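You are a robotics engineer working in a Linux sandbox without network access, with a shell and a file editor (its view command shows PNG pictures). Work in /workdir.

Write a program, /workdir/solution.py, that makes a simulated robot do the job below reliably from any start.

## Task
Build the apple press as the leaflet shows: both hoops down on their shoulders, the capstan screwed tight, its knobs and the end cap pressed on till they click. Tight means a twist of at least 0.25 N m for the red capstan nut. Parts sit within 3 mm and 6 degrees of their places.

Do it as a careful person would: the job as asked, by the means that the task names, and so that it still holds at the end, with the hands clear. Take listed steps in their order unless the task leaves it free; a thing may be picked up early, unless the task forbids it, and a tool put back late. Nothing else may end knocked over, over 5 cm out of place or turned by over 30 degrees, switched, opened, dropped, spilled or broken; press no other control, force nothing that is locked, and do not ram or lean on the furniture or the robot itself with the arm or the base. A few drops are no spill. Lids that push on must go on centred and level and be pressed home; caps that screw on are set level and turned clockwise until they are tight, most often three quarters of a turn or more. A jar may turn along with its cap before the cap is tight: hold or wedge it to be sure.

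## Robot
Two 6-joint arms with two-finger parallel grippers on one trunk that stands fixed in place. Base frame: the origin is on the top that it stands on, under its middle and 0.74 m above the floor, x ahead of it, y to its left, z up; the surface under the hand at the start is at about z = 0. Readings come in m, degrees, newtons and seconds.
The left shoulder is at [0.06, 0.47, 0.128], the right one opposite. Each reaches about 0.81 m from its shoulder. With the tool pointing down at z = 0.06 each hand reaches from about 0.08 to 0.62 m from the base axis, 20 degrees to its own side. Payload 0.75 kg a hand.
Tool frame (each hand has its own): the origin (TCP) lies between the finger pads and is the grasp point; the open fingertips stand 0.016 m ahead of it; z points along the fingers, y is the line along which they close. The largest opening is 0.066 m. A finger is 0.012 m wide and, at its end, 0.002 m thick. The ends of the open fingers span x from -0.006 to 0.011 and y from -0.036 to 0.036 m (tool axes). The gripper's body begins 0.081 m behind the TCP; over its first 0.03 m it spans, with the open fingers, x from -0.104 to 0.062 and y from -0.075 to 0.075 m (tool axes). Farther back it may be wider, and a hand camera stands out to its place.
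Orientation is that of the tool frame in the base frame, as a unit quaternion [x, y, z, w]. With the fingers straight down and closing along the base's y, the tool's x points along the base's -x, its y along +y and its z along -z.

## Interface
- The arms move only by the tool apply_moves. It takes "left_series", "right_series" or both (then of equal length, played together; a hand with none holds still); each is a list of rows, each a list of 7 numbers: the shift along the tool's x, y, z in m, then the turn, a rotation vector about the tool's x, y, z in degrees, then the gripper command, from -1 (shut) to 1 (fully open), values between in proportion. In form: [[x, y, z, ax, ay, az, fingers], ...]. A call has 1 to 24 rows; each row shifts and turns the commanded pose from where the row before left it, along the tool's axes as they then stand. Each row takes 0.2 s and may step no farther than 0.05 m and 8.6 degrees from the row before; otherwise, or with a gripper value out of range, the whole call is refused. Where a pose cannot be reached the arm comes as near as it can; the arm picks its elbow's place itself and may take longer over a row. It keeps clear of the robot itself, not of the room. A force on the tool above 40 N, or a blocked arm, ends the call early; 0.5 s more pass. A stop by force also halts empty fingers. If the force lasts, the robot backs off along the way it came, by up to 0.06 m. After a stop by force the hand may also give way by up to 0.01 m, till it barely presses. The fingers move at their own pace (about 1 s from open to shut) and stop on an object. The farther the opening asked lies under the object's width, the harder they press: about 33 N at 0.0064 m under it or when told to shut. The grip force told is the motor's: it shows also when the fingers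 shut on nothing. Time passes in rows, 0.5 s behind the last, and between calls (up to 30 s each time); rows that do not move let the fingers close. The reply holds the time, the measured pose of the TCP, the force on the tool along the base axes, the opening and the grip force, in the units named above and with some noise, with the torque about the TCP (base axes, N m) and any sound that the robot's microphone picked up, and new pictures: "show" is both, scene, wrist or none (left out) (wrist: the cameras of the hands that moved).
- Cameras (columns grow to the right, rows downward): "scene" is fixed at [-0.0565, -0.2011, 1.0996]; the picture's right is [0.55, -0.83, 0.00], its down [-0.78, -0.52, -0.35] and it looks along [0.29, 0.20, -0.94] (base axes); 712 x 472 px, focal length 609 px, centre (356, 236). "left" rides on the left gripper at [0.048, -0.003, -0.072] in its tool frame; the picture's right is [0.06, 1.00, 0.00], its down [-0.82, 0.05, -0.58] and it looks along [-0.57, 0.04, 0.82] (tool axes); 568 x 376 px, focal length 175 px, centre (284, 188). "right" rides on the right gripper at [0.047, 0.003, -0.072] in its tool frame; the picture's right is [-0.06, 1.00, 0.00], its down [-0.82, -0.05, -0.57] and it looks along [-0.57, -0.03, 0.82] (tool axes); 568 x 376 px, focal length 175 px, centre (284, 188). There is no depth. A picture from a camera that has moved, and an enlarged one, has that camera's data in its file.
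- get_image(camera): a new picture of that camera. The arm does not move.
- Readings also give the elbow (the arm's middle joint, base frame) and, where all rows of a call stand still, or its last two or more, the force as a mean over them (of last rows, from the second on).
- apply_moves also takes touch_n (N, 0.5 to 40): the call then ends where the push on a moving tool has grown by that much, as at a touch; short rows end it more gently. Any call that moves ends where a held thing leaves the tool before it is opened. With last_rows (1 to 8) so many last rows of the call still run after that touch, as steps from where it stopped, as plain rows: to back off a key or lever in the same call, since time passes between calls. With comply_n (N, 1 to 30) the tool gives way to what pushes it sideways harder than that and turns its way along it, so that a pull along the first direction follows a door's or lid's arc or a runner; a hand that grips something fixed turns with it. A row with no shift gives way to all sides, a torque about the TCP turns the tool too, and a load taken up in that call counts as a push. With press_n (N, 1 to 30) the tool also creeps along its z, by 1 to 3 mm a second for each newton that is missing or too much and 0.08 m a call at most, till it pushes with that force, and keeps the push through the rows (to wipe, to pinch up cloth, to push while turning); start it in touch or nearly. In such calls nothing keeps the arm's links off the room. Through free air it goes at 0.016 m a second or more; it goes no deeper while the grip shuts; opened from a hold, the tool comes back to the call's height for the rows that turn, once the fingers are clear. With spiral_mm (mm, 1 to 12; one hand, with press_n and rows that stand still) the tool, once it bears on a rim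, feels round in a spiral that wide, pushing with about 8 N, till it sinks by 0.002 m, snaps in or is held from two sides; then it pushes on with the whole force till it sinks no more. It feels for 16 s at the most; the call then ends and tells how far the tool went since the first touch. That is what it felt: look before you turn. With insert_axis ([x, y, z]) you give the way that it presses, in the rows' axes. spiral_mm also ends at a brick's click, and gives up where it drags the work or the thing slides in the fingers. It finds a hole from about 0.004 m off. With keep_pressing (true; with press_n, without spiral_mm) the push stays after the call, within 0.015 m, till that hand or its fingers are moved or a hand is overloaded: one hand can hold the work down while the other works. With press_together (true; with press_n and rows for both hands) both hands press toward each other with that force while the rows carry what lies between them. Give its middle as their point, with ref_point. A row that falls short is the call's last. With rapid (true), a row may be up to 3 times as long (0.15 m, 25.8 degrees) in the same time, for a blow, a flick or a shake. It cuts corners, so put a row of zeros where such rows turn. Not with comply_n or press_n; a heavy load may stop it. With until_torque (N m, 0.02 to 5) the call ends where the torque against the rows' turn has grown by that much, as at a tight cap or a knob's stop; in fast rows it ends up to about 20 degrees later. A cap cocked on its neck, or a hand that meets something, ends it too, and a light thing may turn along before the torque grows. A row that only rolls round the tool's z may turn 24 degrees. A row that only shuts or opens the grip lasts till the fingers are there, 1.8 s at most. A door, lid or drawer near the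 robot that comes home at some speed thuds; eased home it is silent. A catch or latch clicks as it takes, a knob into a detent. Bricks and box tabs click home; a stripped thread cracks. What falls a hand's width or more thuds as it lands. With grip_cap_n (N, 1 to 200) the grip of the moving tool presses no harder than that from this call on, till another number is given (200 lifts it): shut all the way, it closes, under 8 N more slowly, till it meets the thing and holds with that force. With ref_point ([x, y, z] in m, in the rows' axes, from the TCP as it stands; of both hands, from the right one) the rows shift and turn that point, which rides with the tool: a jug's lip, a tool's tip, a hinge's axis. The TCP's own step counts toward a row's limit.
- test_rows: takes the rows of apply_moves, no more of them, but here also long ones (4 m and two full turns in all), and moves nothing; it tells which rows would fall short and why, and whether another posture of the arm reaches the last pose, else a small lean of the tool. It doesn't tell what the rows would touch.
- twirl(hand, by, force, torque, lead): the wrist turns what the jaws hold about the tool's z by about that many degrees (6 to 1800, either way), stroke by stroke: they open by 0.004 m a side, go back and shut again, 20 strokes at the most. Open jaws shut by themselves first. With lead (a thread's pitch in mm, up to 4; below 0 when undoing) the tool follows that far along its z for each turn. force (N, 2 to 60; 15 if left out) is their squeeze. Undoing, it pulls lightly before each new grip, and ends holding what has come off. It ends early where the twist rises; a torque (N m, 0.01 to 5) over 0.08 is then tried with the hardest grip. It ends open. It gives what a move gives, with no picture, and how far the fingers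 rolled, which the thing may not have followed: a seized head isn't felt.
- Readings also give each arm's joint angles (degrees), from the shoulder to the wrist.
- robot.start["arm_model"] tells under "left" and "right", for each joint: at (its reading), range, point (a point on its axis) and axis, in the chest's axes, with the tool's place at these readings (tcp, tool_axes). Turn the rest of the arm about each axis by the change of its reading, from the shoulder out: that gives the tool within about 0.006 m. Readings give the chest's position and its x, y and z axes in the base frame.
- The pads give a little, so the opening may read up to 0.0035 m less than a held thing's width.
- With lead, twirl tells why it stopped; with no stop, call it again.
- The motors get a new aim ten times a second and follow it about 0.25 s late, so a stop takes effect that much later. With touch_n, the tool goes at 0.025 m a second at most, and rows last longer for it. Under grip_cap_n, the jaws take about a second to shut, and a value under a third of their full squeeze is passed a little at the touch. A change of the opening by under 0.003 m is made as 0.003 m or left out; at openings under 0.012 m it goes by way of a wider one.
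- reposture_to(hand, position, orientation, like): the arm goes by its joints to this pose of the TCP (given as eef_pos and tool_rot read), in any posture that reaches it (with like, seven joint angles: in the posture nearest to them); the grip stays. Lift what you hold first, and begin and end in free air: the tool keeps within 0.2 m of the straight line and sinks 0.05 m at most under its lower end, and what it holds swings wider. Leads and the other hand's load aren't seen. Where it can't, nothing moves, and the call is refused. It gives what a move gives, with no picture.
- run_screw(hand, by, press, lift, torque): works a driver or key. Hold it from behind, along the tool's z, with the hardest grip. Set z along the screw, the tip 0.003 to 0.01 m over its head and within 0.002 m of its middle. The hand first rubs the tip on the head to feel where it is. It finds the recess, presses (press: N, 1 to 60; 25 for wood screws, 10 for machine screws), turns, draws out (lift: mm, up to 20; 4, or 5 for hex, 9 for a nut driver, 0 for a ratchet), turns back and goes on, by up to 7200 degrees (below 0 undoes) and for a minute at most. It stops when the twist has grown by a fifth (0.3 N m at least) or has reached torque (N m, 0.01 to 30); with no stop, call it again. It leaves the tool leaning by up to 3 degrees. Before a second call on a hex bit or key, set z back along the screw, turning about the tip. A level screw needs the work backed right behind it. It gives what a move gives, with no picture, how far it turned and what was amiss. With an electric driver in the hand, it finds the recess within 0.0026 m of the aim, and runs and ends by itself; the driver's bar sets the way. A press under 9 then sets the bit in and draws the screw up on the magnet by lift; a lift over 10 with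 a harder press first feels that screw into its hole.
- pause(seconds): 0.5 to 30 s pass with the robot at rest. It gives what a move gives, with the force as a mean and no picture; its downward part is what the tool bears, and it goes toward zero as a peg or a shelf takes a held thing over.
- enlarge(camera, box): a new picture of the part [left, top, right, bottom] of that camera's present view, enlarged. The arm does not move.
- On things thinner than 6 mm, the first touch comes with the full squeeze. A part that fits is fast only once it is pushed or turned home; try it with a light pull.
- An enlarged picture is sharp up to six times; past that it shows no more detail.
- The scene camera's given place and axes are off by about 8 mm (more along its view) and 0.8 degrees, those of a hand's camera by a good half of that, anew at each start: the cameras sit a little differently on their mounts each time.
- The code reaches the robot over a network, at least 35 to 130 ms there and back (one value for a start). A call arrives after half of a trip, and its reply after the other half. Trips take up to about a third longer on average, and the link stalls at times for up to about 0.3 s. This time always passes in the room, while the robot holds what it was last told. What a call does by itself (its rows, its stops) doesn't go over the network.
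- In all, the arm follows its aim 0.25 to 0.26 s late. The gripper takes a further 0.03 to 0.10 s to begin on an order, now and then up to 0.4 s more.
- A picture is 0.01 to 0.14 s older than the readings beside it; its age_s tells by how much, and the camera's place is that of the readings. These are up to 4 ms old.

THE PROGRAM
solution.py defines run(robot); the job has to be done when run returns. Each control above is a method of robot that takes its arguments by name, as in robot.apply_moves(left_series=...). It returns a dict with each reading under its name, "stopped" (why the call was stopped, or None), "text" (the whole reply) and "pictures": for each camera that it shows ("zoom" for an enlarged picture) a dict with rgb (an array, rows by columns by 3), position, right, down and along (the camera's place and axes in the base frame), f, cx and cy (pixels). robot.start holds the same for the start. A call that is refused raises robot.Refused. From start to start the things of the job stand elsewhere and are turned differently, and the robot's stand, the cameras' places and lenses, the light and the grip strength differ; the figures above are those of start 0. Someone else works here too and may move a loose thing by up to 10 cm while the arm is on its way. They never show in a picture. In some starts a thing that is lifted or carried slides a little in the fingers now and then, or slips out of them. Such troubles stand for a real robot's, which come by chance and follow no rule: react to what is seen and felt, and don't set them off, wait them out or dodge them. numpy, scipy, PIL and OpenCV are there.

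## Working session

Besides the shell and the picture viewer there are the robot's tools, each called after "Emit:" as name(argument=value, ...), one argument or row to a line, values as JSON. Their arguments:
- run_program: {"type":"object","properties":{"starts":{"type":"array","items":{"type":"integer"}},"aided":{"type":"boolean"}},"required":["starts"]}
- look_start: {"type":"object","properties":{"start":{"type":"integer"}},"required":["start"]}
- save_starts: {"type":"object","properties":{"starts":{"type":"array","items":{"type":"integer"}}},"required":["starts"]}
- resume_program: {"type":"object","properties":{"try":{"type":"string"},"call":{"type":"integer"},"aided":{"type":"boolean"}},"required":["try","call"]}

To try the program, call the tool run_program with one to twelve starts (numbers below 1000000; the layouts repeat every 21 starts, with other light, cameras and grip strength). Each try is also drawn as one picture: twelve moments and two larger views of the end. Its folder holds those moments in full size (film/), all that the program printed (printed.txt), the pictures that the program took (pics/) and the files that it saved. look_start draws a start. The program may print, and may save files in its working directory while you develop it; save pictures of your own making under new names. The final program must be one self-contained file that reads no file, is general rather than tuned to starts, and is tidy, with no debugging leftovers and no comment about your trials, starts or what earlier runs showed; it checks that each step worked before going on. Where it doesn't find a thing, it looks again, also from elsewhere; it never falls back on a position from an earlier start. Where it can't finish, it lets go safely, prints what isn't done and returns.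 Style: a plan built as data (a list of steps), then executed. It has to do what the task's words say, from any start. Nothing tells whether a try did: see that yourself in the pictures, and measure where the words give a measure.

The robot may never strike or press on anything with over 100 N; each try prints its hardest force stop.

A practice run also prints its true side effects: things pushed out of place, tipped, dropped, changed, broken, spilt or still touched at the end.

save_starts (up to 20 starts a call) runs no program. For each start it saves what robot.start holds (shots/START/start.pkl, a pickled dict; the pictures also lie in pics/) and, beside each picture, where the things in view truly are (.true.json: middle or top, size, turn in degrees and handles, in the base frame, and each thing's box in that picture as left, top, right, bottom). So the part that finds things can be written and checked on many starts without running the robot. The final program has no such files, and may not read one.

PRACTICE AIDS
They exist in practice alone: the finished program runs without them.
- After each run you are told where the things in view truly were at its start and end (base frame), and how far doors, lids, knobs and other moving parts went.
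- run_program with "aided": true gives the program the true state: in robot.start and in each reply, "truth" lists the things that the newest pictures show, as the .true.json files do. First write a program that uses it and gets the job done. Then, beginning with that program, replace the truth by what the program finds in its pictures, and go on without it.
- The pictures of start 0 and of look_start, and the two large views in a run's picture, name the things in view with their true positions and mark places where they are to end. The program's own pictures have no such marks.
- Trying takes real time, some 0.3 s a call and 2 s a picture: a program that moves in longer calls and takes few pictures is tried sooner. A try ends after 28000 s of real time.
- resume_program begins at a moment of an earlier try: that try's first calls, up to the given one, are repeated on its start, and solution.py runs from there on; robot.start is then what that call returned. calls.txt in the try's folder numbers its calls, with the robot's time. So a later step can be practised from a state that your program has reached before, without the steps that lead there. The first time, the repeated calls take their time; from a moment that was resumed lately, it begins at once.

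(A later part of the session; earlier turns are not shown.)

```bash
cd /workdir && cat src/60_cell.py
```

```text
# ---------------------------------------------------------------- knowing where things are

PAN_VIEWS = ((0, 0.22, 0.24, 0), (35, 0.2, 0.2, 70), (35, 0.09, 0.25, 140), (0, 0.06, 0.24, -30), (-40, 0.1, 0.25, -140),
             (-35, 0.2, 0.21, -70), (0, 0.3, 0.19, 30), (10, 0.12, 0.3, 0))     # bearing, distance, height, spin
ERROR_SPREADS = np.r_[[0.05] * 6, [0.005] * 3, [0.008] * 3, [0.004] * 3, [0.015] * 12]
NUDGE_SPREADS = np.array([0.0025] * 3 + [0.007] * 3)
SEAT_SPREADS = [0.0012, 0.0012, 0.003, 0.04, 0.04, 0.1]
MARKS = (SILVER_HOOP, BLOCK, WASHER, CAPSTAN)
GRIP_SPREADS = np.array([0.002, 0.0006, 0.002, 0.02, 0.06, 0.02])


def facing(point, place, spin):
    """The tool's pose at a place from which the hand's camera sees the point just above the fingers."""
    way = unit(point - place)
    return shift(*place) @ turn(np.arctan2(way[1], way[0]) * Z) @ turn(np.arccos(way[2]) * Y) @ turn(spin * Z) @ turn(0.2 * Y)


def turned_to(picture, thing):
    """The camera's pose, turned so that the thing's silhouette covers most of its colour."""
    small = picture.shrunk(min(1, 600 / picture.size[0]))
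    image, corner = stamp(small, thing.kind.mesh, inv(small.pose) @ thing.pose)
    slack = np.full(2, int(0.12 * small.f))
    values = window(tints(small)[thing.kind.tint] - np.float32(0.4), corner - slack, image.shape[::-1] + 2 * slack)
    place = cv2.minMaxLoc(cv2.matchTemplate(values, image.astype(np.float32), cv2.TM_CCORR))[3]
    was = small.project(thing.middle)
    return picture.pose @ turn_onto(*(unit(np.r_[pixel - small.centre, small.f]) for pixel in (was + place - slack, was)))


def whitened(covariance, error):
    return np.linalg.solve(np.linalg.cholesky(covariance), error)


class Cell:
    """The robot, and what it knows of the things on its bench."""

    def __init__(self, robot):
        self.robot = robot
        self.arms = [Arm(robot, 'left'), Arm(robot, 'right')]
        self.bench = Thing(STAND, np.eye(4))
        self.fixed, self.built, self.loose = [self.bench], [], []
        self.pan = None
        self.askew = np.eye(4)      # from the scene camera's given pose to its true one
        self.gain = gain_for(Picture(robot.start['pictures']['scene']))

    def things(self):
        return self.fixed + [self.pan] * bool(self.pan) + self.built + self.loose

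    def missing(self, least=SURE):
        """The kinds of the parts whose places aren't known that surely, one entry for each part."""
        known = [thing.kind for thing in self.built + self.loose if thing.rating > least]
        known += [arm.load.kind for arm in self.arms if arm.load]
        return [kind for kind in LOOSE for _ in range(kind.count - known.count(kind))]

    def displace(self, thing, move):
        for moved in [thing] + self.built * (thing is self.pan):
            moved.pose = move @ moved.pose

    # moving

    def travel(self, arm, pose):
        """Takes a tool round all that is in its way to a pose, the other arm being parked first; with None, it parks."""
        other = self.arms[self.arms[0] is arm]
        if pose is not None:
            self.park(other)
        arm.nudge, arm.sighted = np.eye(4), None
        arm.anchor()
        middles, radii = arm_spheres(other, other.joints, other.opening, other.load)
        shell = middles[0, :, None] + radii[:, None, None] * unit(np.array(list(itertools.product((-1, 0, 1), repeat=3))))
        space, goal = Space(self.things(), [shell.reshape(-1, 3)]), PARKED if pose is None else arm.joints_for(pose)
        stopped = arm.follow(space.route(arm, goal, PARTS_TOP if self.pan else LEAFLET_TOP))
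        if stopped:
            raise Trouble(f'the {arm.side} arm was stopped on its way: {stopped}')

    def park(self, arm):
        if not arm.parked:
            self.travel(arm, None)

    # pictures

    def overhead(self):
        """The scene camera's view, put together from enlarged pictures."""
        whole = self.robot.get_image(camera='scene')['pictures']['scene']['rgb']
        high, wide = whole.shape[0] // 4, whole.shape[1] // 4
        tiles, rows = [], []
        for top in range(0, 4 * high, high):
            rows.append([])
            for left in range(0, 4 * wide, wide):
                tiles.append(self.robot.enlarge(camera='scene', box=[left, top, left + wide, top + high])['pictures']['zoom'])
                ratios = (whole[top:top + high, left:left + wide] + 1.0) / (cv2.resize(tiles[-1]['rgb'], (wide, high)) + 1.0)
                rows[-1].append(np.minimum(tiles[-1]['rgb'] * np.median(ratios, axis=(0, 1)), 255).astype(np.uint8))
        picture = Picture(dict(tiles[0], rgb=np.vstack([np.hstack(row) for row in rows])), self.gain)
        picture.pose = picture.told @ self.askew
        return picture

    def shoot(self, arm, points=None, margin=8):
        """A picture of the hand's camera, enlarged to these points or else to the view ahead of the fingers."""
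        lens = arm.lens
        if points is None:
            middle, half = lens.size * [0.5, 0], lens.size * 0.36
        else:
            pixels = np.clip(lens.pixels(carry(inv(arm.camera()), points)), 0, lens.size)
            middle = (pixels.min(0) + pixels.max(0)) / 2
            half = lens.size / 2 * np.clip(((np.ptp(pixels, axis=0) + 2 * margin) / lens.size).max(), 1 / 6, 1)
        middle = np.clip(middle, half, lens.size - half)
        reply = self.robot.enlarge(camera=arm.side, box=np.r_[middle - half, middle + half].tolist())
        picture = Picture(reply['pictures']['zoom'], arm.gain)
        picture.pose, picture.doubt = arm.camera(), 0.003
        hand = inv(picture.pose) @ arm.tool()
        picture.covers = [(finger_mesh(arm.opening + 0.002 * bool(arm.load)), hand)]
        if arm.load:
            picture.covers.append((arm.load.kind.mesh, hand @ arm.load.pose))
        return picture

    def blockers(self, picture, middle, but=None):
        back = inv(picture.pose)
        return [(thing.kind.mesh, back @ thing.pose) for thing in self.things() if thing is not but
                and thing.kind is not STAND and np.linalg.norm(thing.middle - middle) < 0.12 + thing.kind.mesh.radius]

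    def sight(self, arm, picture, thing, slack=0.006, but=None):
        """Corrects the arm's pose and the thing's place by a picture of the hand's camera; gives the match's score.

        The upper parts of the press count as marks of the pan, of which they hide much.
        """
        tool, middle = arm.tool(), thing.middle
        marks = [thing] + [part for part in self.built if thing is self.pan and part is not but and part.kind in MARKS]
        targets = [(picture, mark.kind.mesh, picture.covers + self.blockers(picture, middle, mark)) for mark in marks]

        def moves(x):
            return tool @ twist(x[:6]) @ inv(tool), about(middle, flat(*x[6:]))

        def poses_of(x):
            nudge, move = moves(x)
            return [inv(nudge @ picture.pose) @ move @ mark.pose for mark in marks]

        score, best = 0.0, None
        since = 1 if arm.sighted is None else min(1, 0.2 + np.abs(arm.joints - arm.sighted).max() / (25 * DEG))
        for wide in (slack, 0.012, 0.025):
            if score < CLEAR:
                prior = [*since * NUDGE_SPREADS, wide / 2, wide / 2, 5 * wide if thing.kind.turns < 24 else 1e-4]
                found = fit(targets, poses_of, prior, narrowing(max(picture.span(wide, marks[-1].points), 6)))
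                if max(found.score, found.scores[0]) > max(score + 0.04, DOUBTFUL):
                    score, best = max(found.score, found.scores[0]), found
        if best:
            nudge, move = moves(best.x)
            arm.nudge, arm.sighted, picture.pose = nudge @ arm.nudge, arm.joints, nudge @ picture.pose
            self.displace(thing, move)
        return score

    def examine(self, arm, thing, guesses=()):
        """A built part as the hand's camera shows it: close to its pose or, if that fits clearly better, to a guess."""
        guesses = [np.eye(4), *guesses]
        points = [carry(thing.pose @ guess, thing.kind.mesh.points) for guess in guesses]
        picture = self.shoot(arm, np.vstack([self.pan.points, *points]), 4)
        self.sight(arm, picture, self.pan, 0.004, thing)
        back, reaches = inv(picture.pose), narrowing(picture.span(0.006, thing.points))
        blockers, seen = picture.covers + self.blockers(picture, thing.middle, thing), []
        for guess in guesses:
            found = fit([(picture, thing.kind.mesh, blockers)], lambda x: [back @ thing.pose @ guess @ twist(x)],
                        SEAT_SPREADS, reaches)
            seen.append(Thing(thing.kind, thing.pose @ guess @ twist(found.x), found.score))
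            seen[-1].rating *= min(1, tinted(picture, seen[-1], blockers) / 0.05)
        return max(seen, key=lambda option: option.rating + 0.06 * (option is seen[0]))

    def gauge(self, arm, picture, slacks=(1.0, 3.0)):
        """Measures how the part lies in the hand; a wider slack counts only if it fits clearly better. Gives the score."""
        load, (fingers, hand) = arm.load, picture.covers[0]
        middle = carry(arm.tool() @ load.pose, load.kind.mesh.middle)
        scale, found = picture.f / np.linalg.norm(middle - picture.pose[:3, 3]), None
        for slack in slacks:
            wider = fit([(picture, load.kind.mesh, [(fingers, hand)] + self.blockers(picture, middle))],
                        lambda x: [hand @ about(PAD, twist(x)) @ load.pose], slack * GRIP_SPREADS,
                        np.geomspace(max(slack * 0.005 * scale, 3), 3, 3))
            if found is None or wider.score > found.score + 0.09:
                found = wider
        if found.score > DOUBTFUL:
            load.pose = about(PAD, twist(found.x)) @ load.pose
            picture.covers[1] = load.kind.mesh, hand @ load.pose
        return found.score

    # the start

    def find_fixed(self, picture):
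        search = Search(picture, self.things())
        for kind, least in ((LEAFLET, 0.17), (PAN, DOUBTFUL), (RACK, DOUBTFUL)):
            if not any(thing.kind is kind for thing in self.things()):
                for thing in search.find([kind], least)[:1]:
                    if kind is PAN:
                        self.pan = thing
                    else:
                        self.fixed.append(thing)

    def find_fingers(self, arm):
        """Where the camera sits on the hand, as the fingertips show it."""
        targets = []
        for opening in (0.03, WIDEST):
            arm.grip(opening)
            arm.send([arm.aim] * 2)
            picture = self.shoot(arm, carry(arm.tool(), [[0, 0.04, 0.018], [0, -0.04, 0.018], [-0.01, 0, -0.01]]))
            targets.append((picture, finger_mesh(arm.opening, False), []))
        found = fit(targets, lambda x: [inv(twist(x) @ arm.mount)] * 2, ERROR_SPREADS[6:12], (60, 30, 12, 5))
        arm.errors[6:12] = found.x
        return found

    def view_pan(self, arm):
        """Looks at the pan from many postures; gives the joints, the pan's pose to the camera and its covariance."""
        views, middle = [], self.pan.pose[:3, 3]
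        toward, space = unit((middle - arm.shoulder) * [1, 1, 0]), Space(self.things(), floor=PARTS_TOP)
        for bearing, distance, height, spin in PAN_VIEWS:
            place = middle - distance * carry(turn(arm.sign * bearing * DEG * Z), toward) + height * Z
            pose = facing(middle + 0.04 * Z, place, arm.sign * spin * DEG)
            joints = arm.joints_for(pose)
            if arm.allows(joints, 3 * DEG) and space.gaps(arm, joints, WIDEST)[0] > 0.025:
                self.travel(arm, pose)
                picture = self.shoot(arm, self.pan.points, 22)
                seen = inv(turned_to(picture, self.pan)) @ self.pan.pose
                found = fit([(picture, PAN.mesh, picture.covers)], lambda x: [seen @ twist(x)],
                            [0.01] * 3 + [0.05] * 3, (24, 12, 6, 3))
                if found.score > SURE:
                    covariance = found.covariance + np.diag([0.2 * MM] * 3 + [0.08 * DEG] * 3) ** 2
                    views.append((arm.joints, seen @ twist(found.x), covariance))
        return views

    def calibrate(self):
        """Finds the arms' errors and the pan's place together; tells whether the views agree."""
        mounts = [self.find_fingers(arm) for arm in self.arms]
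        views = [self.view_pan(arm) for arm in self.arms]
        self.park(self.arms[1])

        def residuals(x):
            back, parts = inv(self.pan.pose @ flat(*x[-3:])), []
            for arm, errors, mount, seen in zip(self.arms, x[:-3].reshape(2, -1), mounts, views):
                cameras = arm.camera(np.array([view[0] for view in seen]), errors)
                parts += [whitened(covariance, six_of(back @ camera @ pose))
                          for camera, (_, pose, covariance) in zip(cameras, seen)]
                parts += [whitened(mount.covariance, errors[6:12] - mount.x), errors / ERROR_SPREADS]
            return np.concatenate([*parts, x[-3:] / [0.02, 0.02, 0.1]])

        if min(map(len, views)) < 4:
            return False
        guess = np.r_[self.arms[0].errors, self.arms[1].errors, 0, 0, 0]
        result = least_squares(residuals, guess, loss='soft_l1', x_scale=0.01, max_nfev=40)
        if np.percentile(np.abs(result.fun), 90) > 4:
            return False
        self.pan.pose = self.pan.pose @ flat(*result.x[-3:])
        for arm, errors in zip(self.arms, result.x[:-3].reshape(2, -1)):
            arm.errors = errors
        return True

    def begin(self):
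        """Clears the view, finds the pan and calibrates arms and cameras on it."""
        for arm in self.arms:
            self.park(arm)
        for _ in range(3):
            self.pan, self.fixed = None, self.fixed[:1]
            self.find_fixed(self.overhead())
            if self.pan and self.calibrate():
                break
        else:
            raise Trouble('the pan was not found')
        picture = self.overhead()
        start = turned_to(picture, self.pan)
        found = fit([(picture, PAN.mesh, [])], lambda x: [inv(about(self.pan.middle, twist(x)) @ start) @ self.pan.pose],
                    [0.008] * 3 + [0.014] * 3, (16, 8, 4))
        picture.pose = about(self.pan.middle, twist(found.x)) @ start
        self.askew, self.fixed = inv(picture.told) @ picture.pose, self.fixed[:1]
        self.find_fixed(picture)
        self.review(picture)
        self.take_stock(picture)

    def follow_pan(self, picture):
        """Takes over the pan's place from the scene camera's picture, if it has been moved."""
        was, middle = self.pan.pose, self.pan.middle
        pixel = picture.pixels(carry(inv(turned_to(picture, self.pan)), middle))
        self.displace(self.pan, shift(*picture.on_plane(pixel, middle[2]) - middle))
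        middle = self.pan.middle
        found = fit([(picture, PAN.mesh, self.blockers(picture, middle, self.pan))],
                    lambda x: [inv(picture.pose) @ about(middle, flat(*x)) @ self.pan.pose], [0.005, 0.005, 0.2], (40, 16, 8, 4))
        self.displace(self.pan, about(middle, flat(*found.x)))
        if found.score < DOUBTFUL or np.abs(self.pan.points - carry(was, PAN.mesh.points)).max() < 0.004:
            self.displace(self.pan, was @ inv(self.pan.pose))

    # the loose parts

    def review(self, picture, reach=np.inf):
        """Brings the loose things within reach of the camera up to date with a picture, and adds those that were missing."""
        def distance(thing):
            return np.linalg.norm(thing.middle - picture.pose[:3, 3])

        search, close = Search(picture, [thing for thing in self.things() if thing not in self.loose]), reach < np.inf
        for thing in sorted(self.loose, key=distance):
            share = search.shows(thing)
            if distance(thing) < reach and share > 0.5:
                seen = search.confirm(thing)
                if seen.rating > DOUBTFUL:
                    thing.pose, thing.rating = seen.pose, max(seen.rating, thing.rating) + 0.08 * close
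                elif share > 0.8 and (close or search.shows(thing, 'bench') > 0.5):
                    self.loose.remove(thing)
                    continue
                elif share > 0.8:
                    thing.rating = min(thing.rating, SURE)
            search.accept(thing)
        self.loose += search.find(self.missing())
        for kind in LOOSE:
            rivals = sorted((thing for thing in self.loose if thing.kind is kind), key=lambda thing: -thing.rating)
            used = [thing.kind for thing in self.built + [arm.load for arm in self.arms if arm.load]].count(kind)
            for thing in rivals[kind.count - used:]:
                self.loose.remove(thing)

    def look_at(self, point):
        """Turns the camera of the nearer free hand that can do it to a place; gives its arm, if there is one."""
        space = Space(self.things(), floor=PARTS_TOP)
        for arm in sorted(self.arms, key=lambda arm: np.linalg.norm(arm.shoulder - point)):
            toward = unit((point - arm.shoulder) * [1, 1, 0])
            for back, height in ((0.02, 0.19), (0.08, 0.19), (0.15, 0.2), (0.05, 0.25), (-0.05, 0.22), (0.22, 0.22)):
                pose = facing(point, point - back * toward + height * Z, 0) @ turn(0.15 * Y)
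                if not arm.load and strain(arm, pose) < np.inf and space.gaps(arm, arm.joints_for(pose), WIDEST)[0] > 0.025:
                    arm.fingers = WIDEST
                    self.travel(arm, pose)
                    return arm
        return None

    def inspect(self, point):
        arm = self.look_at(point)
        if arm:
            self.review(self.shoot(arm), 0.4)

    def survey(self):
        """Finds the pan and the loose parts anew from above; gives the picture."""
        for arm in self.arms:
            self.park(arm)
        picture = self.overhead()
        self.follow_pan(picture)
        self.review(picture)
        return picture

    def take_stock(self, picture):
        """Lets the hands look for the parts that were hidden or unclear in this picture from above."""
        spots = np.array([(x, y, 0) for x in np.arange(0.04, 0.6, 0.17) for y in np.arange(-0.42, 0.45, 0.21)])
        for thing in [thing for thing in self.loose if thing.rating <= SURE]:
            if thing in self.loose and thing.rating <= SURE:
                self.inspect(thing.middle * [1, 1, 0])
        racks = [thing.pose[:3, 3] for thing in self.fixed if thing.kind is RACK and STAVE in self.missing(0)]
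        bench = cv2.blur(cv2.dilate(tints(picture.shrunk(0.1))['bench'].astype(np.float32), disc(4)), (25, 25))
        pixels = picture.project(spots)
        clear = picture.sample(bench, 0.1 * pixels[None])[0] * picture.inside(pixels, 100)
        for point in racks + list(spots[np.argsort(clear - 0.3 * (spots[:, 1] > 0) + 0.3 * spots[:, 0])]):
            if self.missing(0):
                self.inspect(point)
```

```bash
cd /workdir && cat src/70_hands.py
```

```text
# ---------------------------------------------------------------- taking and putting down

DOWN = -Z
STAVES_TOP = SOLE * MM + STAVE.height


def creep(arm, pose, **options):
    """Goes slowly to a pose unless it meets something hard; gives the distance that is left."""
    arm.move(pose, 0.005, touch_n=20, **options)
    return np.linalg.norm(arm.miss(pose))


def settle(arm, pose, tolerance=0.0012, point=PAD, tries=4):
    """Goes to a pose in free air, and again as long as the arm comes to rest too far from it."""
    for _ in range(tries):
        if np.linalg.norm(arm.miss(pose, point)) > tolerance and arm.move(pose):
            raise Trouble('the hand met something')


def close_on(arm, thing, grasp):
    """Takes the open fingers from where they look at a thing to its grasp, and shuts them."""
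    pose = thing.pose @ grasp.pose
    settle(arm, pose @ shift(z=-0.6 * HOVER), 0.0025, tries=2)
    for enough in (0.0018, 0.0022, 0.003, 0.004):
        if not enough < creep(arm, pose) < 0.007:
            break
    if arm.miss(pose) @ pose[:3, 2] > 0.004 or np.linalg.norm(arm.miss(pose)) > 0.006:
        raise Trouble(f'the fingers did not get round the {thing.kind.name}')
    arm.grip(0)
    if not -0.005 < arm.opening - grasp.width < 0.003:
        arm.grip(grasp.width + APPROACH)
        raise Trouble(f'the fingers missed the {thing.kind.name}')


def draw_back(arm, way=None):
    """Draws the hand back along its fingers or else this way; it leans towards the shoulder if the arm is short."""
    tool = arm.tool()
    way, axis = -tool[:3, 2] if way is None else way, unit(np.cross(Z, arm.shoulder - tool[:3, 3]))
    poses = np.array([shift(*back * way) @ about(carry(tool, PAD), turn(lean * DEG * axis)) @ tool
                      for back in (HOVER, 0.6 * HOVER) for lean in (0, 3, 6, 10, 15, 20)])
    joints = arm.joints_for(poses)
    allowed = arm.allows(joints, -3 * DEG)
    if allowed.any():
        arm.move(poses[np.argmax(allowed * (1 + (joints[:, 2] > 31 * DEG)))], 0.009)


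def let_go(arm, wider=RELEASE):
    arm.grip(arm.opening + wider + 0.001)
    arm.load = None
    draw_back(arm)


def take(cell, arm, thing, grasp):
    """Grasps a loose thing and lifts it; tells whether it was still where the grasp was planned for."""
    planned = thing.pose
    arm.fingers = min(grasp.width + APPROACH, WIDEST)
    cell.travel(arm, planned @ grasp.pose @ shift(z=-HOVER))
    for _ in range(2):
        cell.review(cell.shoot(arm), 0.3)
        if thing not in cell.loose or np.linalg.norm(thing.pose[:3, 3] - planned[:3, 3]) > 0.02:
            return False
        if cell.sight(arm, cell.shoot(arm, thing.points, 12), thing) > DOUBTFUL:
            break
    else:
        cell.loose.remove(thing)
        return False
    if thing.kind.turns == 24 and thing.upright:
        thing.pose = frame(planned[:3, :3], thing.pose[:3, 3])
    close_on(arm, thing, grasp)
    held = inv(arm.tool()) @ thing.pose
    held[1, 3] -= (held @ grasp.pose)[1, 3]
    cell.loose.remove(thing)
    arm.load = Thing(thing.kind, held)
    if arm.move(shift(z=LIFT) @ arm.tool(), 0.007):
        raise Trouble(f'the {thing.kind.name} did not come up')
    return True


def held(arm):
    """The grasp as it turned out."""
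    return Grasp(inv(arm.load.pose), arm.opening + 0.001)


def plan_pick(cell, kind, seat):
    """The journey to the seat and its first grasp; standing parts come first, and a tight squeeze last."""
    if not any(thing.kind is kind for thing in cell.loose):
        cell.take_stock(cell.survey())
    parts = [thing for thing in cell.loose if thing.kind is kind]
    standing = [thing for thing in parts if thing.upright]
    for some, brush in ((standing, 0), (parts * (parts != standing), 0), (parts, 0.003), (parts, 0.007)):
        if some:
            journey = Journey(Ways(cell.things(), brush), cell.arms, some, seat)
            pick = journey.first_pick()
            if pick.cost < np.inf:
                return journey, pick
    raise Trouble(f'no {kind.name} was found that a hand can bring')


def fetch(cell, kind, seat):
    """Takes whichever part of this kind has the easiest way to the seat, anew if need be; gives the arm that holds it."""
    stops = 0
    for _ in range(8):
        journey, pick = plan_pick(cell, kind, seat)
        (arm, grasp), pick.thing.pose = pick.hold, pick.pose
        if take(cell, arm, pick.thing, grasp):
            cell.gauge(arm, cell.shoot(arm, load_points(arm), 12), (1.5, 4))
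            journey.ways = Ways(cell.things())
            cost = journey.ways.put(arm, seat, kind, held(arm)).cost + grasp.penalty - RELAY * stops
            stop = journey.stop(arm, held(arm), cell.bench) if cost > RELAY + journey.direct.min() else Choice()
            if cost < stop.cost + RELAY:
                return arm
            if stop.seat is None:
                raise Trouble(f'the {kind.name} lies badly in the hand')
            Placing(cell, arm, stop.seat).set_down()
            stops += 1
        else:
            arm.failures.append(arm.tool())
    raise Trouble(f'no hand got a good hold on the {kind.name}')


def put_aside(cell, arm):
    """Stands the held part on the roomiest spot of the bench that the hand can bring it to."""
    ways, kind = Ways(cell.things()), arm.load.kind
    stops, costs = bench_stops(cell.things(), kind)

    def finish(index):
        seat = Seat(cell.bench, stops[index] @ kind.twins, 0, clear=0.02)
        return Choice(costs[index] + ways.put(arm, seat, kind, held(arm)).cost, seat=seat)

    choice = cheapest(costs + bench_strains(arm, kind, held(arm), stops), finish)
    if choice.seat is None:
        raise Trouble(f'there is no place to put the {kind.name} down')
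    Placing(cell, arm, choice.seat).set_down()


def load_points(arm):
    return carry(arm.tool() @ arm.load.pose, arm.load.kind.mesh.points)


class Placing:
    """Takes the part that a hand holds to its seat."""

    def __init__(self, cell, arm, seat):
        self.cell, self.arm, self.seat, self.kind = cell, arm, seat, arm.load.kind
        self.choice = Ways(cell.things()).put(arm, seat, self.kind, held(arm))
        if self.choice.pose is None:
            raise Trouble(f'the {self.kind.name} lies badly in the hand')
        self.foot = self.kind.mesh.middle * [1, 1, 0]

    @property
    def place(self):
        return self.seat.base.pose @ self.choice.pose

    @property
    def point(self):
        """The middle of the part's foot in the tool's frame."""
        return carry(self.arm.load.pose, self.foot)

    def tool_at(self, height, x=0.0, y=0.0):
        return self.place @ shift(x, y, height) @ inv(self.arm.load.pose)

    def offset(self):
        """Where the part's foot is, seen from its place."""
        return carry(inv(self.place) @ self.arm.tool(), self.point) - self.foot

    def look(self, slack, grip_slacks):
        """Measures the held part and the base that it goes on in one picture."""
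        cell, arm, base = self.cell, self.arm, self.seat.base
        picture = cell.shoot(arm, np.vstack([load_points(arm), base.points]), 4)
        if cell.gauge(arm, picture, grip_slacks) < DOUBTFUL / 2:
            raise Trouble(f'the {self.kind.name} does not show in the hand')
        if cell.sight(arm, picture, base, slack) < DOUBTFUL:
            raise Trouble(f'the {base.kind.name} does not show where it was')

    def line_up(self, height, tolerance, x=0.0, y=0.0):
        """Brings the foot to this height over its place."""
        arm, goal = self.arm, self.tool_at(height, x, y)
        for attempt in range(5):
            off = arm.miss(goal, self.point)
            if attempt == 0 or abs(off[2]) > 0.0012 + tolerance or np.hypot(*off[:2]) > 0.004:
                if arm.move(goal, 0.008):
                    raise Trouble(f'the {self.kind.name} met something on its way')
            elif np.hypot(*off[:2]) > tolerance:
                arm.inch(self.point, off)

    def present(self):
        """Brings the part by way of its door to just above the seat's mouth."""
        x, y, z = self.choice.door
        self.cell.travel(self.arm, self.tool_at(self.seat.entry + z, x, y))
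        self.look(0.006, (0.5, 2))
        if any(self.choice.door):
            self.line_up(self.seat.entry + z, 0.004, x, y)
        self.line_up(self.seat.entry, 0.002)

    def feel_in(self, aside):
        """Sets the part lightly on the mouth, this far aside, feels round and presses a little; tells whether it is in."""
        arm, mouth = self.arm, self.seat.mouth
        self.line_up(mouth + 0.0035, 0.0006, aside.real, aside.imag)
        touch = self.tool_at(mouth - 0.0025, aside.real, aside.imag)
        arm.move(shift(*arm.miss(touch, self.point) * [0.3, 0.3, 1]) @ arm.tool(), 0.003, free=False)
        shares = np.linspace(0, 1, 22)[1:]
        spiral = aside + np.r_[0.003 * np.minimum(1.3 * shares, 8 * (1 - shares)) * np.exp(17j * shares), 0, 0]
        depths = np.r_[0.002 + 0.0035 * shares, 0.0075, 0.0095]
        poses = np.array([self.tool_at(mouth - depth, spot.real, spot.imag) for depth, spot in zip(depths, spiral)])
        arm.follow(arm.joints_for(poses), free=False)
        return self.offset()[2] < mouth - 0.0058

    def insert(self):
        """Puts the part in, and lowers it as far as the hand has room."""
        for attempt, aside in enumerate([0j, 0j, *(0.0025 * np.exp(2.5j * np.arange(5)))]):
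            if attempt % 4 == 0:
                self.present()
            self.look(0.003, (0.1, 1.5))
            if self.feel_in(aside):
                break
            self.arm.move(shift(z=self.seat.entry - self.offset()[2]) @ self.arm.tool(), 0.005)
        else:
            raise Trouble(f'the {self.kind.name} did not go in')
        if self.offset()[2] > self.choice.drop + 0.003:
            creep(self.arm, self.tool_at(self.choice.drop + 0.001), free=False)

    def drape(self):
        """Lowers a hoop round the staves, step by step, till it has passed the last ledge above its shoulders."""
        self.present()
        for height, tolerance in ((STAVES_TOP + 0.007 - self.place[2, 3], 0.0015), (self.seat.drop + 0.012, 0.0008)):
            self.look(0.003, (0.3, 1.5))
            self.line_up(height, tolerance)
        self.look(0.003, (0.3, 1.5))
        self.arm.move(self.tool_at(self.seat.drop), 0.002, free=False)

    def set_down(self):
        """Stands the part on the bench."""
        cell, arm = self.cell, self.arm
        cell.travel(arm, shift(z=self.seat.entry) @ self.tool_at(0))
        cell.gauge(arm, cell.shoot(arm, load_points(arm), 12))
        settle(arm, shift(z=0.008) @ self.tool_at(0), 0.002, tries=2)
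        creep(arm, shift(z=-0.003) @ self.tool_at(0), free=False)
        off = carry(arm.tool() @ arm.load.pose, self.foot) - carry(self.place, self.foot)
        let_go(arm)
        cell.loose.append(Thing(self.kind, shift(*off[:2]) @ self.place))
```

```bash
cd /workdir && cat src/00_head.py src/30_arm.py src/20_fit.py
```

```text
"""Builds the apple press of the leaflet with two arms.

Every part is found by fitting its model to the pictures. The hand's camera then steers each
grasp and each insertion, because the arms' own readings are some degrees off.
"""
import contextlib
import copy
import functools
import itertools
from collections.abc import Callable
from dataclasses import dataclass, field, replace

import cv2
import numpy as np
from numpy.linalg import inv
from scipy.ndimage import minimum_filter1d
from scipy.optimize import least_squares
from scipy.spatial import cKDTree
from scipy.spatial.transform import Rotation

cv2.setNumThreads(1)

MM = 0.001
DEG = np.pi / 180
X, Y, Z = np.eye(3)


# ---------------------------------------------------------------- poses (4 x 4 matrices)

def unit(v):
    return v / np.maximum(np.linalg.norm(v, axis=-1, keepdims=True), 1e-12)


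def frame(rotation=None, position=(0, 0, 0)):
    pose = np.eye(4)
    if rotation is not None:
        pose[:3, :3] = rotation
    pose[:3, 3] = position
    return pose


def shift(x=0.0, y=0.0, z=0.0):
    return frame(None, (x, y, z))


def turn(vector):
    return frame(cv2.Rodrigues(np.array(vector, float))[0])


def twist(six):
    """The pose that shifts by the first three numbers and turns by the last three."""
    return frame(turn(six[3:])[:3, :3], six[:3])


def rotvec(pose):
    return Rotation.from_matrix(pose[:3, :3]).as_rotvec()


def six_of(pose):
    return np.r_[pose[:3, 3], rotvec(pose)]


def carry(pose, points):
    return np.asarray(points) @ pose[:3, :3].T + pose[:3, 3]


def yaw_of(pose):
    return np.arctan2(pose[1, 0], pose[0, 0])


def wrap(angle, period=2 * np.pi):
    return (angle + period / 2) % period - period / 2


def flat(x, y, yaw=0.0, z=0.0):
    return shift(x, y, z) @ turn(yaw * Z)


def about(point, move):
    return shift(*point) @ move @ shift(*-np.asarray(point))


def turn_onto(a, b):
    """The smallest turn that takes direction a to direction b."""
    axis = np.cross(a, b)
    return turn(unit(axis) * np.arctan2(np.linalg.norm(axis), np.dot(a, b)))


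# ---------------------------------------------------------------- arms

WIDEST = 0.066
UPPER_ARM, FOREARM, HAND = np.array([0.06, 0, 0.3]), 0.3, 0.2
LOWEST = np.radians([-168, -98, 19, -160, 12, -168])
HIGHEST = np.radians([168, 66, 170, 160, 121, 168])
STIFFNESS = np.array([90, 250, 260, 50, 100, 35])     # N m to a radian
USUAL, PARKED = np.radians([0, 15, 75, 0, 80, 0]), np.radians([-25, -22, 101, 0, 101, 0])


class Trouble(Exception):
    """A step didn't work out; it may be tried again."""


def misreading(joints, errors):
    """How far the joints truly stand from their readings."""
    return errors[:6] + errors[15:21] * np.sin(joints) + errors[21:] * np.cos(joints)


class Lag:
    """How far each joint stays behind its aim: by its weight, by friction, and by a rest that holds only nearby."""

    def __init__(self):
        self.sizes = np.radians([[0, 0.22, 0], [-0.92, 0.58, 0], [-0.35, 0.5, 0],
                                 [0.58, 0.19, 0], [-0.26, 0.19, 0], [0, 0.33, 0]])
        self.doubts = np.array([np.diag(np.maximum(0.3 * row, 0.1 * DEG) ** 2) for row in np.abs(self.sizes)])

    @staticmethod
    def terms(joints, ways):
        weight, rubbing = np.ones(6), np.ones(6)
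        weight[1] = (np.sin(joints[1] + 0.2) + np.sin(joints[1] + joints[2])) / 1.17
        weight[3] = np.sin(joints[3]) * np.sin(joints[4]) * np.sin(joints[1] + joints[2])
        rubbing[1] = 0.1 + 0.9 * abs(weight[1])
        return np.c_[weight, ways * rubbing, np.ones(6)]

    def at(self, joints, ways):
        return (self.terms(joints, ways) * self.sizes).sum(1)

    def forget(self, moved):
        kept = np.exp(-moved / (30 * DEG))
        self.sizes[:, 2] *= kept
        self.doubts *= np.outer([1, 1, kept], [1, 1, kept])
        self.doubts[:, 2, 2] += (1.03 - kept ** 2) * (0.15 * DEG) ** 2

    def learn(self, joints, ways, behind, chosen):
        errors = behind - self.at(joints, ways)
        stretched = np.array([0, 0.5, 1, 0, 0.5, 0]) * 0.03 * DEG / np.sin(joints[2] / 2 - 0.1) ** 1.5
        noise = np.array([0.11, 0.11, 0.11, 0.11, 0.11, 0.15]) * DEG + stretched
        for k in np.flatnonzero(chosen & (np.abs(errors) < 1.2 * DEG)):
            terms = self.terms(joints, ways)[k]
            gain = self.doubts[k] @ terms / (terms @ self.doubts[k] @ terms + noise[k] ** 2)
            self.sizes[k] += gain * errors[k]
            self.doubts[k] -= np.outer(gain, terms @ self.doubts[k])


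class Arm:
    """One arm. Joints are those that it reads; poses are true ones, as far as errors is known."""

    def __init__(self, robot, side):
        self.robot, self.side = robot, side
        self.sign = 1 if side == 'right' else -1
        self.shoulder = np.array([0.06, -0.47 * self.sign, 0.128])
        self.errors = np.zeros(27)      # joint offsets, the camera's place on the hand, the base's shift, the joints' waves
        self.nudge = np.eye(4)          # what the last look found to be left of the error
        self.sighted = None             # the joints at that look
        self.load = None                # the thing that it holds, with its pose in the tool's frame
        self.lag, self.adrift = Lag(), True     # adrift: the motors' aim is only roughly known
        self.fingers = WIDEST
        self.failures = []              # the tool's poses at which the present step went wrong
        self.clicks = 0                 # how many were heard while it moved
        self.read(robot.start)
        self.aim = self.joints
        first = Picture(robot.start['pictures'][side])
        self.lens, self.gain, self.mount = first, gain_for(first), inv(self.nominal(self.joints)) @ first.told

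    @property
    def parked(self):
        return np.abs(self.joints - PARKED).max() < 4 * DEG

    def links(self, joints):
        """The elbow, the wrist and the tool's pose for each row of joint angles."""
        q = np.atleast_2d(joints) * [self.sign, 1, 1, self.sign, 1, self.sign]
        fore = Rotation.from_euler('ZY', np.c_[q[:, 0], q[:, 1] + q[:, 2]])
        elbow = self.shoulder + Rotation.from_euler('ZY', q[:, :2]).apply(UPPER_ARM)
        wrist = elbow + fore.apply(FOREARM * Z)
        tool = np.tile(np.eye(4), (len(q), 1, 1))
        tool[:, :3, :3] = (fore * Rotation.from_euler('ZYZ', q[:, 3:])).as_matrix()
        tool[:, :3, 3] = wrist + HAND * tool[:, :3, 2]
        return elbow, wrist, tool

    def nominal(self, joints):
        tools = self.links(joints)[2]
        return tools if np.ndim(joints) > 1 else tools[0]

    def solve(self, poses):
        """The joint angles for nominal poses; NaN where the arm is too short."""
        reach = poses[..., :3, 3] - HAND * poses[..., :3, 2] - self.shoulder
        upper, bend = np.linalg.norm(UPPER_ARM), np.arctan2(UPPER_ARM[0], UPPER_ARM[2])
        cosine = ((reach ** 2).sum(-1) - upper ** 2 - FOREARM ** 2) / (2 * upper * FOREARM)
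        elbow = np.arccos(np.clip(cosine, -1, 1))
        swing = np.arctan2(reach[..., 1], reach[..., 0])
        lift = (np.arctan2(np.hypot(reach[..., 0], reach[..., 1]), reach[..., 2]) - bend
                - np.arctan2(FOREARM * np.sin(elbow), upper + FOREARM * np.cos(elbow)))
        fore = Rotation.from_euler('ZY', np.stack([swing, lift + elbow + bend], -1)).as_matrix()
        m = np.swapaxes(fore, -1, -2) @ poses[..., :3, :3]
        q = np.stack([swing, lift, elbow + bend, np.arctan2(m[..., 1, 2], m[..., 0, 2]),
                      np.arccos(np.clip(m[..., 2, 2], -1, 1)), np.arctan2(m[..., 2, 1], -m[..., 2, 0])], -1)
        return np.where(cosine[..., None] < 1, q * [self.sign, 1, 1, self.sign, 1, self.sign], np.nan)

    def tool(self, joints=None, errors=None):
        joints, errors = self.joints if joints is None else joints, self.errors if errors is None else errors
        return self.nudge @ shift(*errors[12:15]) @ self.nominal(joints + misreading(joints, errors))

    def camera(self, joints=None, errors=None):
        errors = self.errors if errors is None else errors
        return self.tool(joints, errors) @ twist(errors[6:12]) @ self.mount

    def joints_for(self, poses):
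        true = self.solve(inv(self.nudge @ shift(*self.errors[12:15])) @ poses)
        return true - misreading(true - misreading(true, self.errors), self.errors)

    @staticmethod
    def allows(joints, spare=0.0):
        """Whether the joints lie in their ranges with this much to spare."""
        return ((joints > LOWEST + spare) & (joints < HIGHEST - spare)).all(-1)

    def read(self, reply):
        """Takes in a reply. The joints read coarsely, so the finer reading of the tool's position refines them."""
        self.reply = reply
        self.clicks += any(sound in reply['text'].partition('heard')[2] for sound in ('snap', 'click'))
        joints = np.radians(np.delete(reply[self.side + '_joint angles'], 2))
        places = self.nominal(joints + 1e-5 * np.eye(7, 6))[:, :3, 3]
        slopes = (places[:6] - places[6]) / 1e-5
        off = reply[self.side + '_eef_pos'] - places[6]
        self.joints = joints + slopes @ np.linalg.solve(slopes.T @ slopes + 0.01 * np.eye(3), off)
        self.opening = reply[self.side + '_opening']
        self.force = np.array(reply.get(self.side + '_mean force', reply[self.side + '_ft_force']))
        self.torque = np.array(reply[self.side + '_ft_torque'])

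    def slopes(self, point):
        """How a point of the tool's frame shifts, and how the tool turns, with each joint."""
        poses = self.tool(self.joints + 1e-5 * np.eye(7, 6)) @ shift(*point)
        return np.array([np.r_[(pose - poses[6])[:3, 3], rotvec(pose @ inv(poses[6]))] for pose in poses[:6]]).T / 1e-5

    def rows(self, aims):
        """The rows that take the motors' aim through these joint angles."""
        poses, rows = self.nominal(np.vstack([self.aim, aims])), []
        for a, b in zip(poses, poses[1:]):
            step = six_of(inv(a) @ b)
            count = int(max(np.linalg.norm(step[:3]) / 0.049, np.linalg.norm(step[3:]) / (8.5 * DEG))) + 1
            for k in range(count):
                part = six_of(inv(twist(step * k / count)) @ twist(step * (k + 1) / count))
                rows.append([*np.round(np.r_[part[:3], part[3:] / DEG], 9).tolist(), 2 * self.fingers / WIDEST - 1])
        return rows

    def send(self, aims, **options):
        """Takes the motors' aim through these joint angles; returns why it stopped, if it did."""
        rows = self.rows(aims)
        for first in range(0, len(rows), 24):
            self.read(self.robot.apply_moves(**{self.side + '_series': rows[first:first + 24]}, **options))
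            stopped = self.reply['stopped']
            if stopped or 'out of reach' in self.reply['text']:
                self.aim, self.adrift = self.joints + self.lag.at(self.joints, 0), True
                if not stopped:
                    raise Trouble('a place is out of reach')
                if self.load and 'left the tool' in stopped:
                    lost, self.load = self.load, None
                    raise Trouble(f'the {lost.kind.name} slipped out of the fingers')
                return stopped
        self.aim = aims[-1]
        return None

    def anchor(self):
        """Gives the motors a known aim again: where the arm stands or, if it is stretched, a little nearer."""
        self.lag.forget(np.pi)
        pose = self.nominal(self.joints + self.lag.at(self.joints, 0))
        inward = unit(self.shoulder - pose[:3, 3])
        aims = self.solve(np.array([shift(*nearer * inward) @ pose for nearer in np.arange(0, 6 * MM, MM)]))
        aim = np.clip(aims[np.argmax(aims[:, 2] > LOWEST[2])], LOWEST - 3 * DEG, HIGHEST + 3 * DEG)
        pose = self.nominal(aim)
        try:
            self.read(self.robot.reposture_to(hand=self.side, position=pose[:3, 3].tolist(),
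                                              orientation=Rotation.from_matrix(pose[:3, :3]).as_quat().tolist(),
                                              like=np.insert(aim / DEG, 2, 0).tolist()))
        except self.robot.Refused:
            return
        self.aim, self.adrift = aim, bool(self.reply['stopped'])

    def follow(self, path, free=True, **options):
        """Moves through these joint angles, aiming ahead of each joint by its lag.

        In free air the aim then goes back to where friction holds the joints still, and the lag is learnt.
        """
        if free:
            if self.adrift:
                self.anchor()
            self.lag.forget(np.abs(path[-1] - self.joints).max())
        start, ways, runs, aims = self.joints, np.zeros(6), np.zeros(6), []
        for before, joints in zip([start, *path], path):
            step = joints - before
            ways, runs = np.clip(ways + step / (0.04 * DEG), -1, 1), step + runs * (runs * step >= 0)
            aims.append(joints + self.lag.at(joints, ways))
        rest = [aims[-1], aims[-1], path[-1] + self.lag.at(path[-1], 0)] if free else []
        stopped = self.send(aims + rest, **options)
        if free and not stopped:
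            direct = np.abs(runs - (path[-1] - start)) < 1e-6
            self.lag.learn(self.joints, ways, aims[-1] - self.joints, np.abs(runs) > np.where(direct, 0.08, 0.8) * DEG)
            self.adrift = np.linalg.norm(self.miss(self.tool(path[-1]))) > 0.004
        return stopped

    def move(self, pose, step=0.012, **options):
        """Takes the tool along a straight line; returns why it stopped, if it did."""
        start = self.tool()
        way = six_of(inv(start) @ pose)
        count = int(max(np.linalg.norm(way[:3]) / step, np.linalg.norm(way[3:]) / (4 * DEG))) + 1
        path = self.joints_for(np.array([start @ twist(way * (k + 1) / count) for k in range(count)]))
        if not self.allows(path, -4 * DEG).all() or np.abs(np.diff([self.joints, *path], axis=0)).max() > 25 * DEG:
            raise Trouble('a place is out of reach')
        return self.follow(path, **options)

    def inch(self, point, offset):
        """Shifts a point of the tool's frame a little sideways by the two joints that do it best."""
        slopes = self.slopes(point)[:2]
        pair = max(([0, 3], [0, 4], [3, 4]), key=lambda pair: abs(np.linalg.det(slopes[:, pair])))
        step = np.zeros(6)
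        step[pair] = np.linalg.solve(slopes[:, pair], offset[:2])
        self.follow([self.joints + step * (np.abs(step) * np.linalg.norm(slopes, axis=0) > 0.25 * MM)])

    def lean(self, point, force, torque=(0, 0, 0), rows=4):
        """Aims the motors so that a point of the tool's frame pushes and twists that hard where it now stands."""
        offset = np.r_[force, torque] @ self.slopes(point) / STIFFNESS
        aim = self.joints + offset + self.lag.at(self.joints, np.clip(offset / (0.5 * DEG), -1, 1))
        return self.send([*np.linspace(self.aim, aim, rows + 1)[1:], aim, aim])

    def miss(self, pose, point=PAD):
        """How far a point of the tool's frame is from where this pose would have it."""
        return carry(pose, point) - carry(self.tool(), point)

    def grip(self, opening):
        self.fingers = float(np.clip(opening, 0, WIDEST))
        self.send([self.aim])

# ---------------------------------------------------------------- pictures and model fitting

class Picture:
    """A camera picture; pose is the camera's frame (right, down, along) in the base frame."""

    def __init__(self, data, gain=1.0):
        self.smooth = cv2.GaussianBlur(np.minimum(np.float32(data['rgb']) * np.float32(gain), 255), (0, 0), 0.7)
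        self.f, self.centre = data['f'], np.array([data['cx'], data['cy']]) - 0.5
        self.size = np.array(self.smooth.shape[1::-1])
        u, _, vt = np.linalg.svd(np.c_[data['right'], data['down'], data['along']])
        self.told = frame(u @ vt, data['position'])
        self.pose = self.told
        self.doubt = 1e-4       # how far off the camera's height may be
        self.covers = []        # the robot's own meshes in view, with their poses in the camera's frame

    def shrunk(self, scale):
        small = copy.copy(self)
        small.smooth = cv2.resize(self.smooth, None, fx=scale, fy=scale, interpolation=cv2.INTER_AREA)
        small.f, small.centre = self.f * scale, (self.centre + 0.5) * scale - 0.5
        small.size = np.array(small.smooth.shape[1::-1])
        return small

    def pixels(self, points):
        """Where points of the camera's frame show."""
        return self.centre + self.f * points[..., :2] / np.maximum(points[..., 2:], 1e-3)

    def project(self, points):
        return self.pixels(carry(inv(self.pose), points))

    def span(self, length, points):
        """How many pixels a length takes up at the nearer ones of these points."""
        return length * self.f / max(np.percentile(carry(inv(self.pose), points)[:, 2], 25), 0.05)

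    def inside(self, pixels, margin=0):
        return ((pixels >= margin) & (pixels <= self.size - 1 - margin)).all(-1)

    def on_plane(self, pixels, height=0.0):
        """The points at this height that show at the pixels."""
        rays = (np.asarray(pixels, float) - self.centre) / self.f @ self.pose[:3, :2].T + self.pose[:3, 2]
        return self.pose[:3, 3] + rays * (height - self.pose[2, 3]) / np.minimum(rays[..., 2:], -1e-3)

    def sample(self, image, pixels):
        where = pixels.astype(np.float32)
        return cv2.remap(image, where[..., 0], where[..., 1], cv2.INTER_LINEAR, borderMode=cv2.BORDER_REPLICATE)


def facets(picture, mesh, pose):
    """A mesh's corners in the camera's frame, which faces are turned to it, and their shaded colours."""
    points = carry(pose, mesh.points)
    normals = mesh.normals @ pose[:3, :3].T
    front = (normals * points[mesh.faces[:, 0]]).sum(1) < 0
    return points, front, mesh.colours * (0.62 + 0.38 * normals @ picture.pose[2, :3])[:, None]


def fronts(picture, placed):
    """The triangles that these meshes, each with its pose, turn to the camera, and their colours."""
    triangles, colours = [], []
    for mesh, pose in placed:
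        points, front, shades = facets(picture, mesh, pose)
        triangles.append(points[mesh.faces[front]])
        colours.append(shades[front])
    return np.vstack(triangles), np.vstack(colours)


def depths_behind(rays, triangles):
    """For each ray and triangle, the depth at which they meet (infinite where they don't)."""
    weights = np.cross(np.roll(triangles, -1, 1), np.roll(triangles, -2, 1))
    weights /= np.minimum((weights[:, 0] * triangles[:, 0]).sum(1), -1e-18)[:, None, None]
    a, b, c = (rays.astype(np.float32) @ weights[:, k].T.astype(np.float32) for k in range(3))
    hit = (a >= 0) & (b >= 0) & (c >= 0)
    depths = np.full(a.shape, np.inf, np.float32)
    depths[hit] = 1 / np.maximum(a[hit] + b[hit] + c[hit], 1e-9)
    return depths


def thinned(chosen, most):
    """The places of at most so many of the chosen ones, evenly spread."""
    places = np.flatnonzero(chosen)
    return places[np.linspace(0, len(places) - 1, min(len(places), most)).astype(int)]


class Outline:
    """Points on the visible edges of a mesh, with the picture's edges that lie near each."""

    def __init__(self, picture, mesh, pose, blockers, reach, most=500):
        self.picture = picture
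        points, front, shades = facets(picture, mesh, pose)
        seen = front[mesh.wings]
        chosen = np.flatnonzero(((seen[:, 0] != seen[:, 1]) | (mesh.sharp & seen[:, 0]))
                                & (points[mesh.edges, 2].min(1) > 0.005))
        ends = picture.pixels(points[mesh.edges[chosen]])
        lengths = np.minimum(np.linalg.norm(ends[:, 1] - ends[:, 0], axis=1), 600)
        total = np.cumsum(lengths)
        marks = np.arange(1.0, lengths.sum(), 2.5)
        which = np.searchsorted(total, marks)
        edge, share = chosen[which], (1 - (total[which] - marks) / lengths[which])[:, None]
        spots = points[mesh.edges[edge, 0]] * (1 - share) + points[mesh.edges[edge, 1]] * share
        pixels = picture.pixels(spots)
        along = unit(ends[which, 1] - ends[which, 0])
        keep = thinned(picture.inside(pixels, 3), 3 * most)
        edge, share, spots, pixels, along = (v[keep] for v in (edge, share, spots, pixels, along))

        triangles, colours = fronts(picture, [(mesh, pose), *blockers])
        corners = picture.pixels(triangles)
        near = (corners.max(1) >= pixels.min(0, initial=1e9)).all(1) & (corners.min(1) <= pixels.max(0, initial=-1e9)).all(1)
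        near[0] = True
        gaps = depths_behind(spots / spots[:, 2:], triangles[near]) - spots[:, 2:].astype(np.float32)
        keep = thinned(gaps.min(1) > -0.7 * MM, most)
        gaps[gaps < 0.7 * MM] = np.inf
        behind = np.where(np.isfinite(gaps.min(1))[:, None], colours[near][gaps.argmin(1)], COLOURS['table'])
        wings = mesh.wings[edge]
        left, right = (np.where(front[wings[:, k]][:, None], shades[wings[:, k]], behind) for k in (0, 1))
        expected = np.where((front[wings[:, 0]] | front[wings[:, 1]])[:, None], right - left, 0)[keep]

        self.ends, self.share = mesh.edges[edge[keep]], share[keep]
        self.points = mesh.points[self.ends[:, 0]] * (1 - self.share) + mesh.points[self.ends[:, 1]] * self.share
        self.pixels, along = pixels[keep], along[keep]
        self.across = np.c_[-along[:, 1], along[:, 0]]
        self.worth = np.clip(np.linalg.norm(expected, axis=1) / 60, 0.15, 1)
        self.offsets, self.strengths = self._edges(along, expected, int(reach))

    def _edges(self, along, expected, reach, count=5):
        """The strongest steps of colour across each edge point; those that go the wrong way count little."""
        if not len(self.pixels):
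            return np.zeros((0, count)), np.zeros((0, count))
        steps = np.arange(-reach - 2, reach + 3)
        line = self.pixels[:, None] + steps[:, None] * self.across[:, None]
        profile = sum(self.picture.sample(self.picture.smooth, line + k * along[:, None]) for k in (-1.2, 0, 1.2)) / 3
        slope = profile[:, 2:] - profile[:, :-2]
        size = np.linalg.norm(slope, axis=2)
        a, b, c = size[:, :-2], size[:, 1:-1], size[:, 2:]
        agrees = (unit(slope[:, 1:-1]) * unit(expected)[:, None]).sum(2)
        contrast = b / (40 + profile[:, 2:-2].mean(2))
        strength = contrast ** 2 / (contrast ** 2 + 0.12 ** 2) * (b >= a) * (b > c)
        strength *= 1 - self.worth[:, None] * np.clip(0.55 - agrees, 0, 0.85)
        offset = steps[2:-2] + 0.5 * (a - c) / np.minimum(a - 2 * b + c, -1e-6)
        best = np.argsort(-strength, axis=1)[:, :count]
        return np.take_along_axis(np.clip(offset, -reach - 1, reach + 1), best, 1), np.take_along_axis(strength, best, 1)

    def moved(self, pose):
        """How far each point lies across its edge from where it was, with the mesh at this pose."""
        return ((self.picture.pixels(carry(pose, self.points)) - self.pixels) * self.across).sum(1)

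    def match(self, moved, spread):
        """For each point, the offset of the edge that it belongs to, a weight, and how well it matches."""
        likely = self.strengths * np.exp(-0.5 * ((self.offsets - moved[:, None]) / spread) ** 2)
        total = likely.sum(1)
        target = (likely * self.offsets).sum(1) / np.maximum(total, 1e-9)
        return target, self.worth * total / (total + 0.15), np.minimum(total, 1)


@dataclass
class Fit:
    x: np.ndarray
    covariance: np.ndarray
    scores: list
    counts: list

    @property
    def score(self):
        return np.dot(self.scores, self.counts) / max(sum(self.counts), 1)


def narrowing(widest, last=3):
    """Search widths, each at least a third of the one before."""
    return np.geomspace(max(widest, last), last, max(3, int(np.ceil(np.log(widest / last) / np.log(3))) + 1))


def fit(targets, poses_of, prior, reaches=(10, 4), start=None):
    """Finds the numbers x for which the meshes' edges lie best on those in the pictures.

    targets are (picture, mesh, blockers); poses_of(x) gives each mesh's pose in its camera's frame.
    prior holds the spreads (or the covariance) of x about zero; reaches are the search widths in pixels.
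    """
    prior = np.asarray(prior, float)
    firmness = np.linalg.inv(np.diag(prior ** 2) if prior.ndim == 1 else prior)
    x = np.zeros(len(prior)) if start is None else np.array(start, float)
    for reach in reaches:
        outlines = [Outline(picture, mesh, pose, blockers, reach)
                    for (picture, mesh, blockers), pose in zip(targets, poses_of(x))]

        def moved(values):
            return [outline.moved(pose) for outline, pose in zip(outlines, poses_of(values))]

        slopes = np.stack([np.concatenate(moved(x + 1e-5 * e)) for e in np.eye(len(x))], 1) / 1e-5
        for spread in np.geomspace(reach / 2, max(0.8, reach / 8), 9):
            now = moved(x)
            matches = [outline.match(offsets, spread) for outline, offsets in zip(outlines, now)]
            target, weight, _ = (np.concatenate(v) for v in zip(*matches))
            weighted = slopes.T * weight / (2.0 + spread) ** 2
            information = weighted @ slopes + firmness
            x = x + np.linalg.solve(information, weighted @ (target - np.concatenate(now)) - firmness @ x)
    counts = [outline.worth.sum() for outline in outlines]
    scores = [outline.match(offsets, 1.2)[2] @ outline.worth / max(count, 1e-9)
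              for outline, offsets, count in zip(outlines, moved(x), counts)]
    return Fit(x, np.linalg.inv(information), scores, counts)
```

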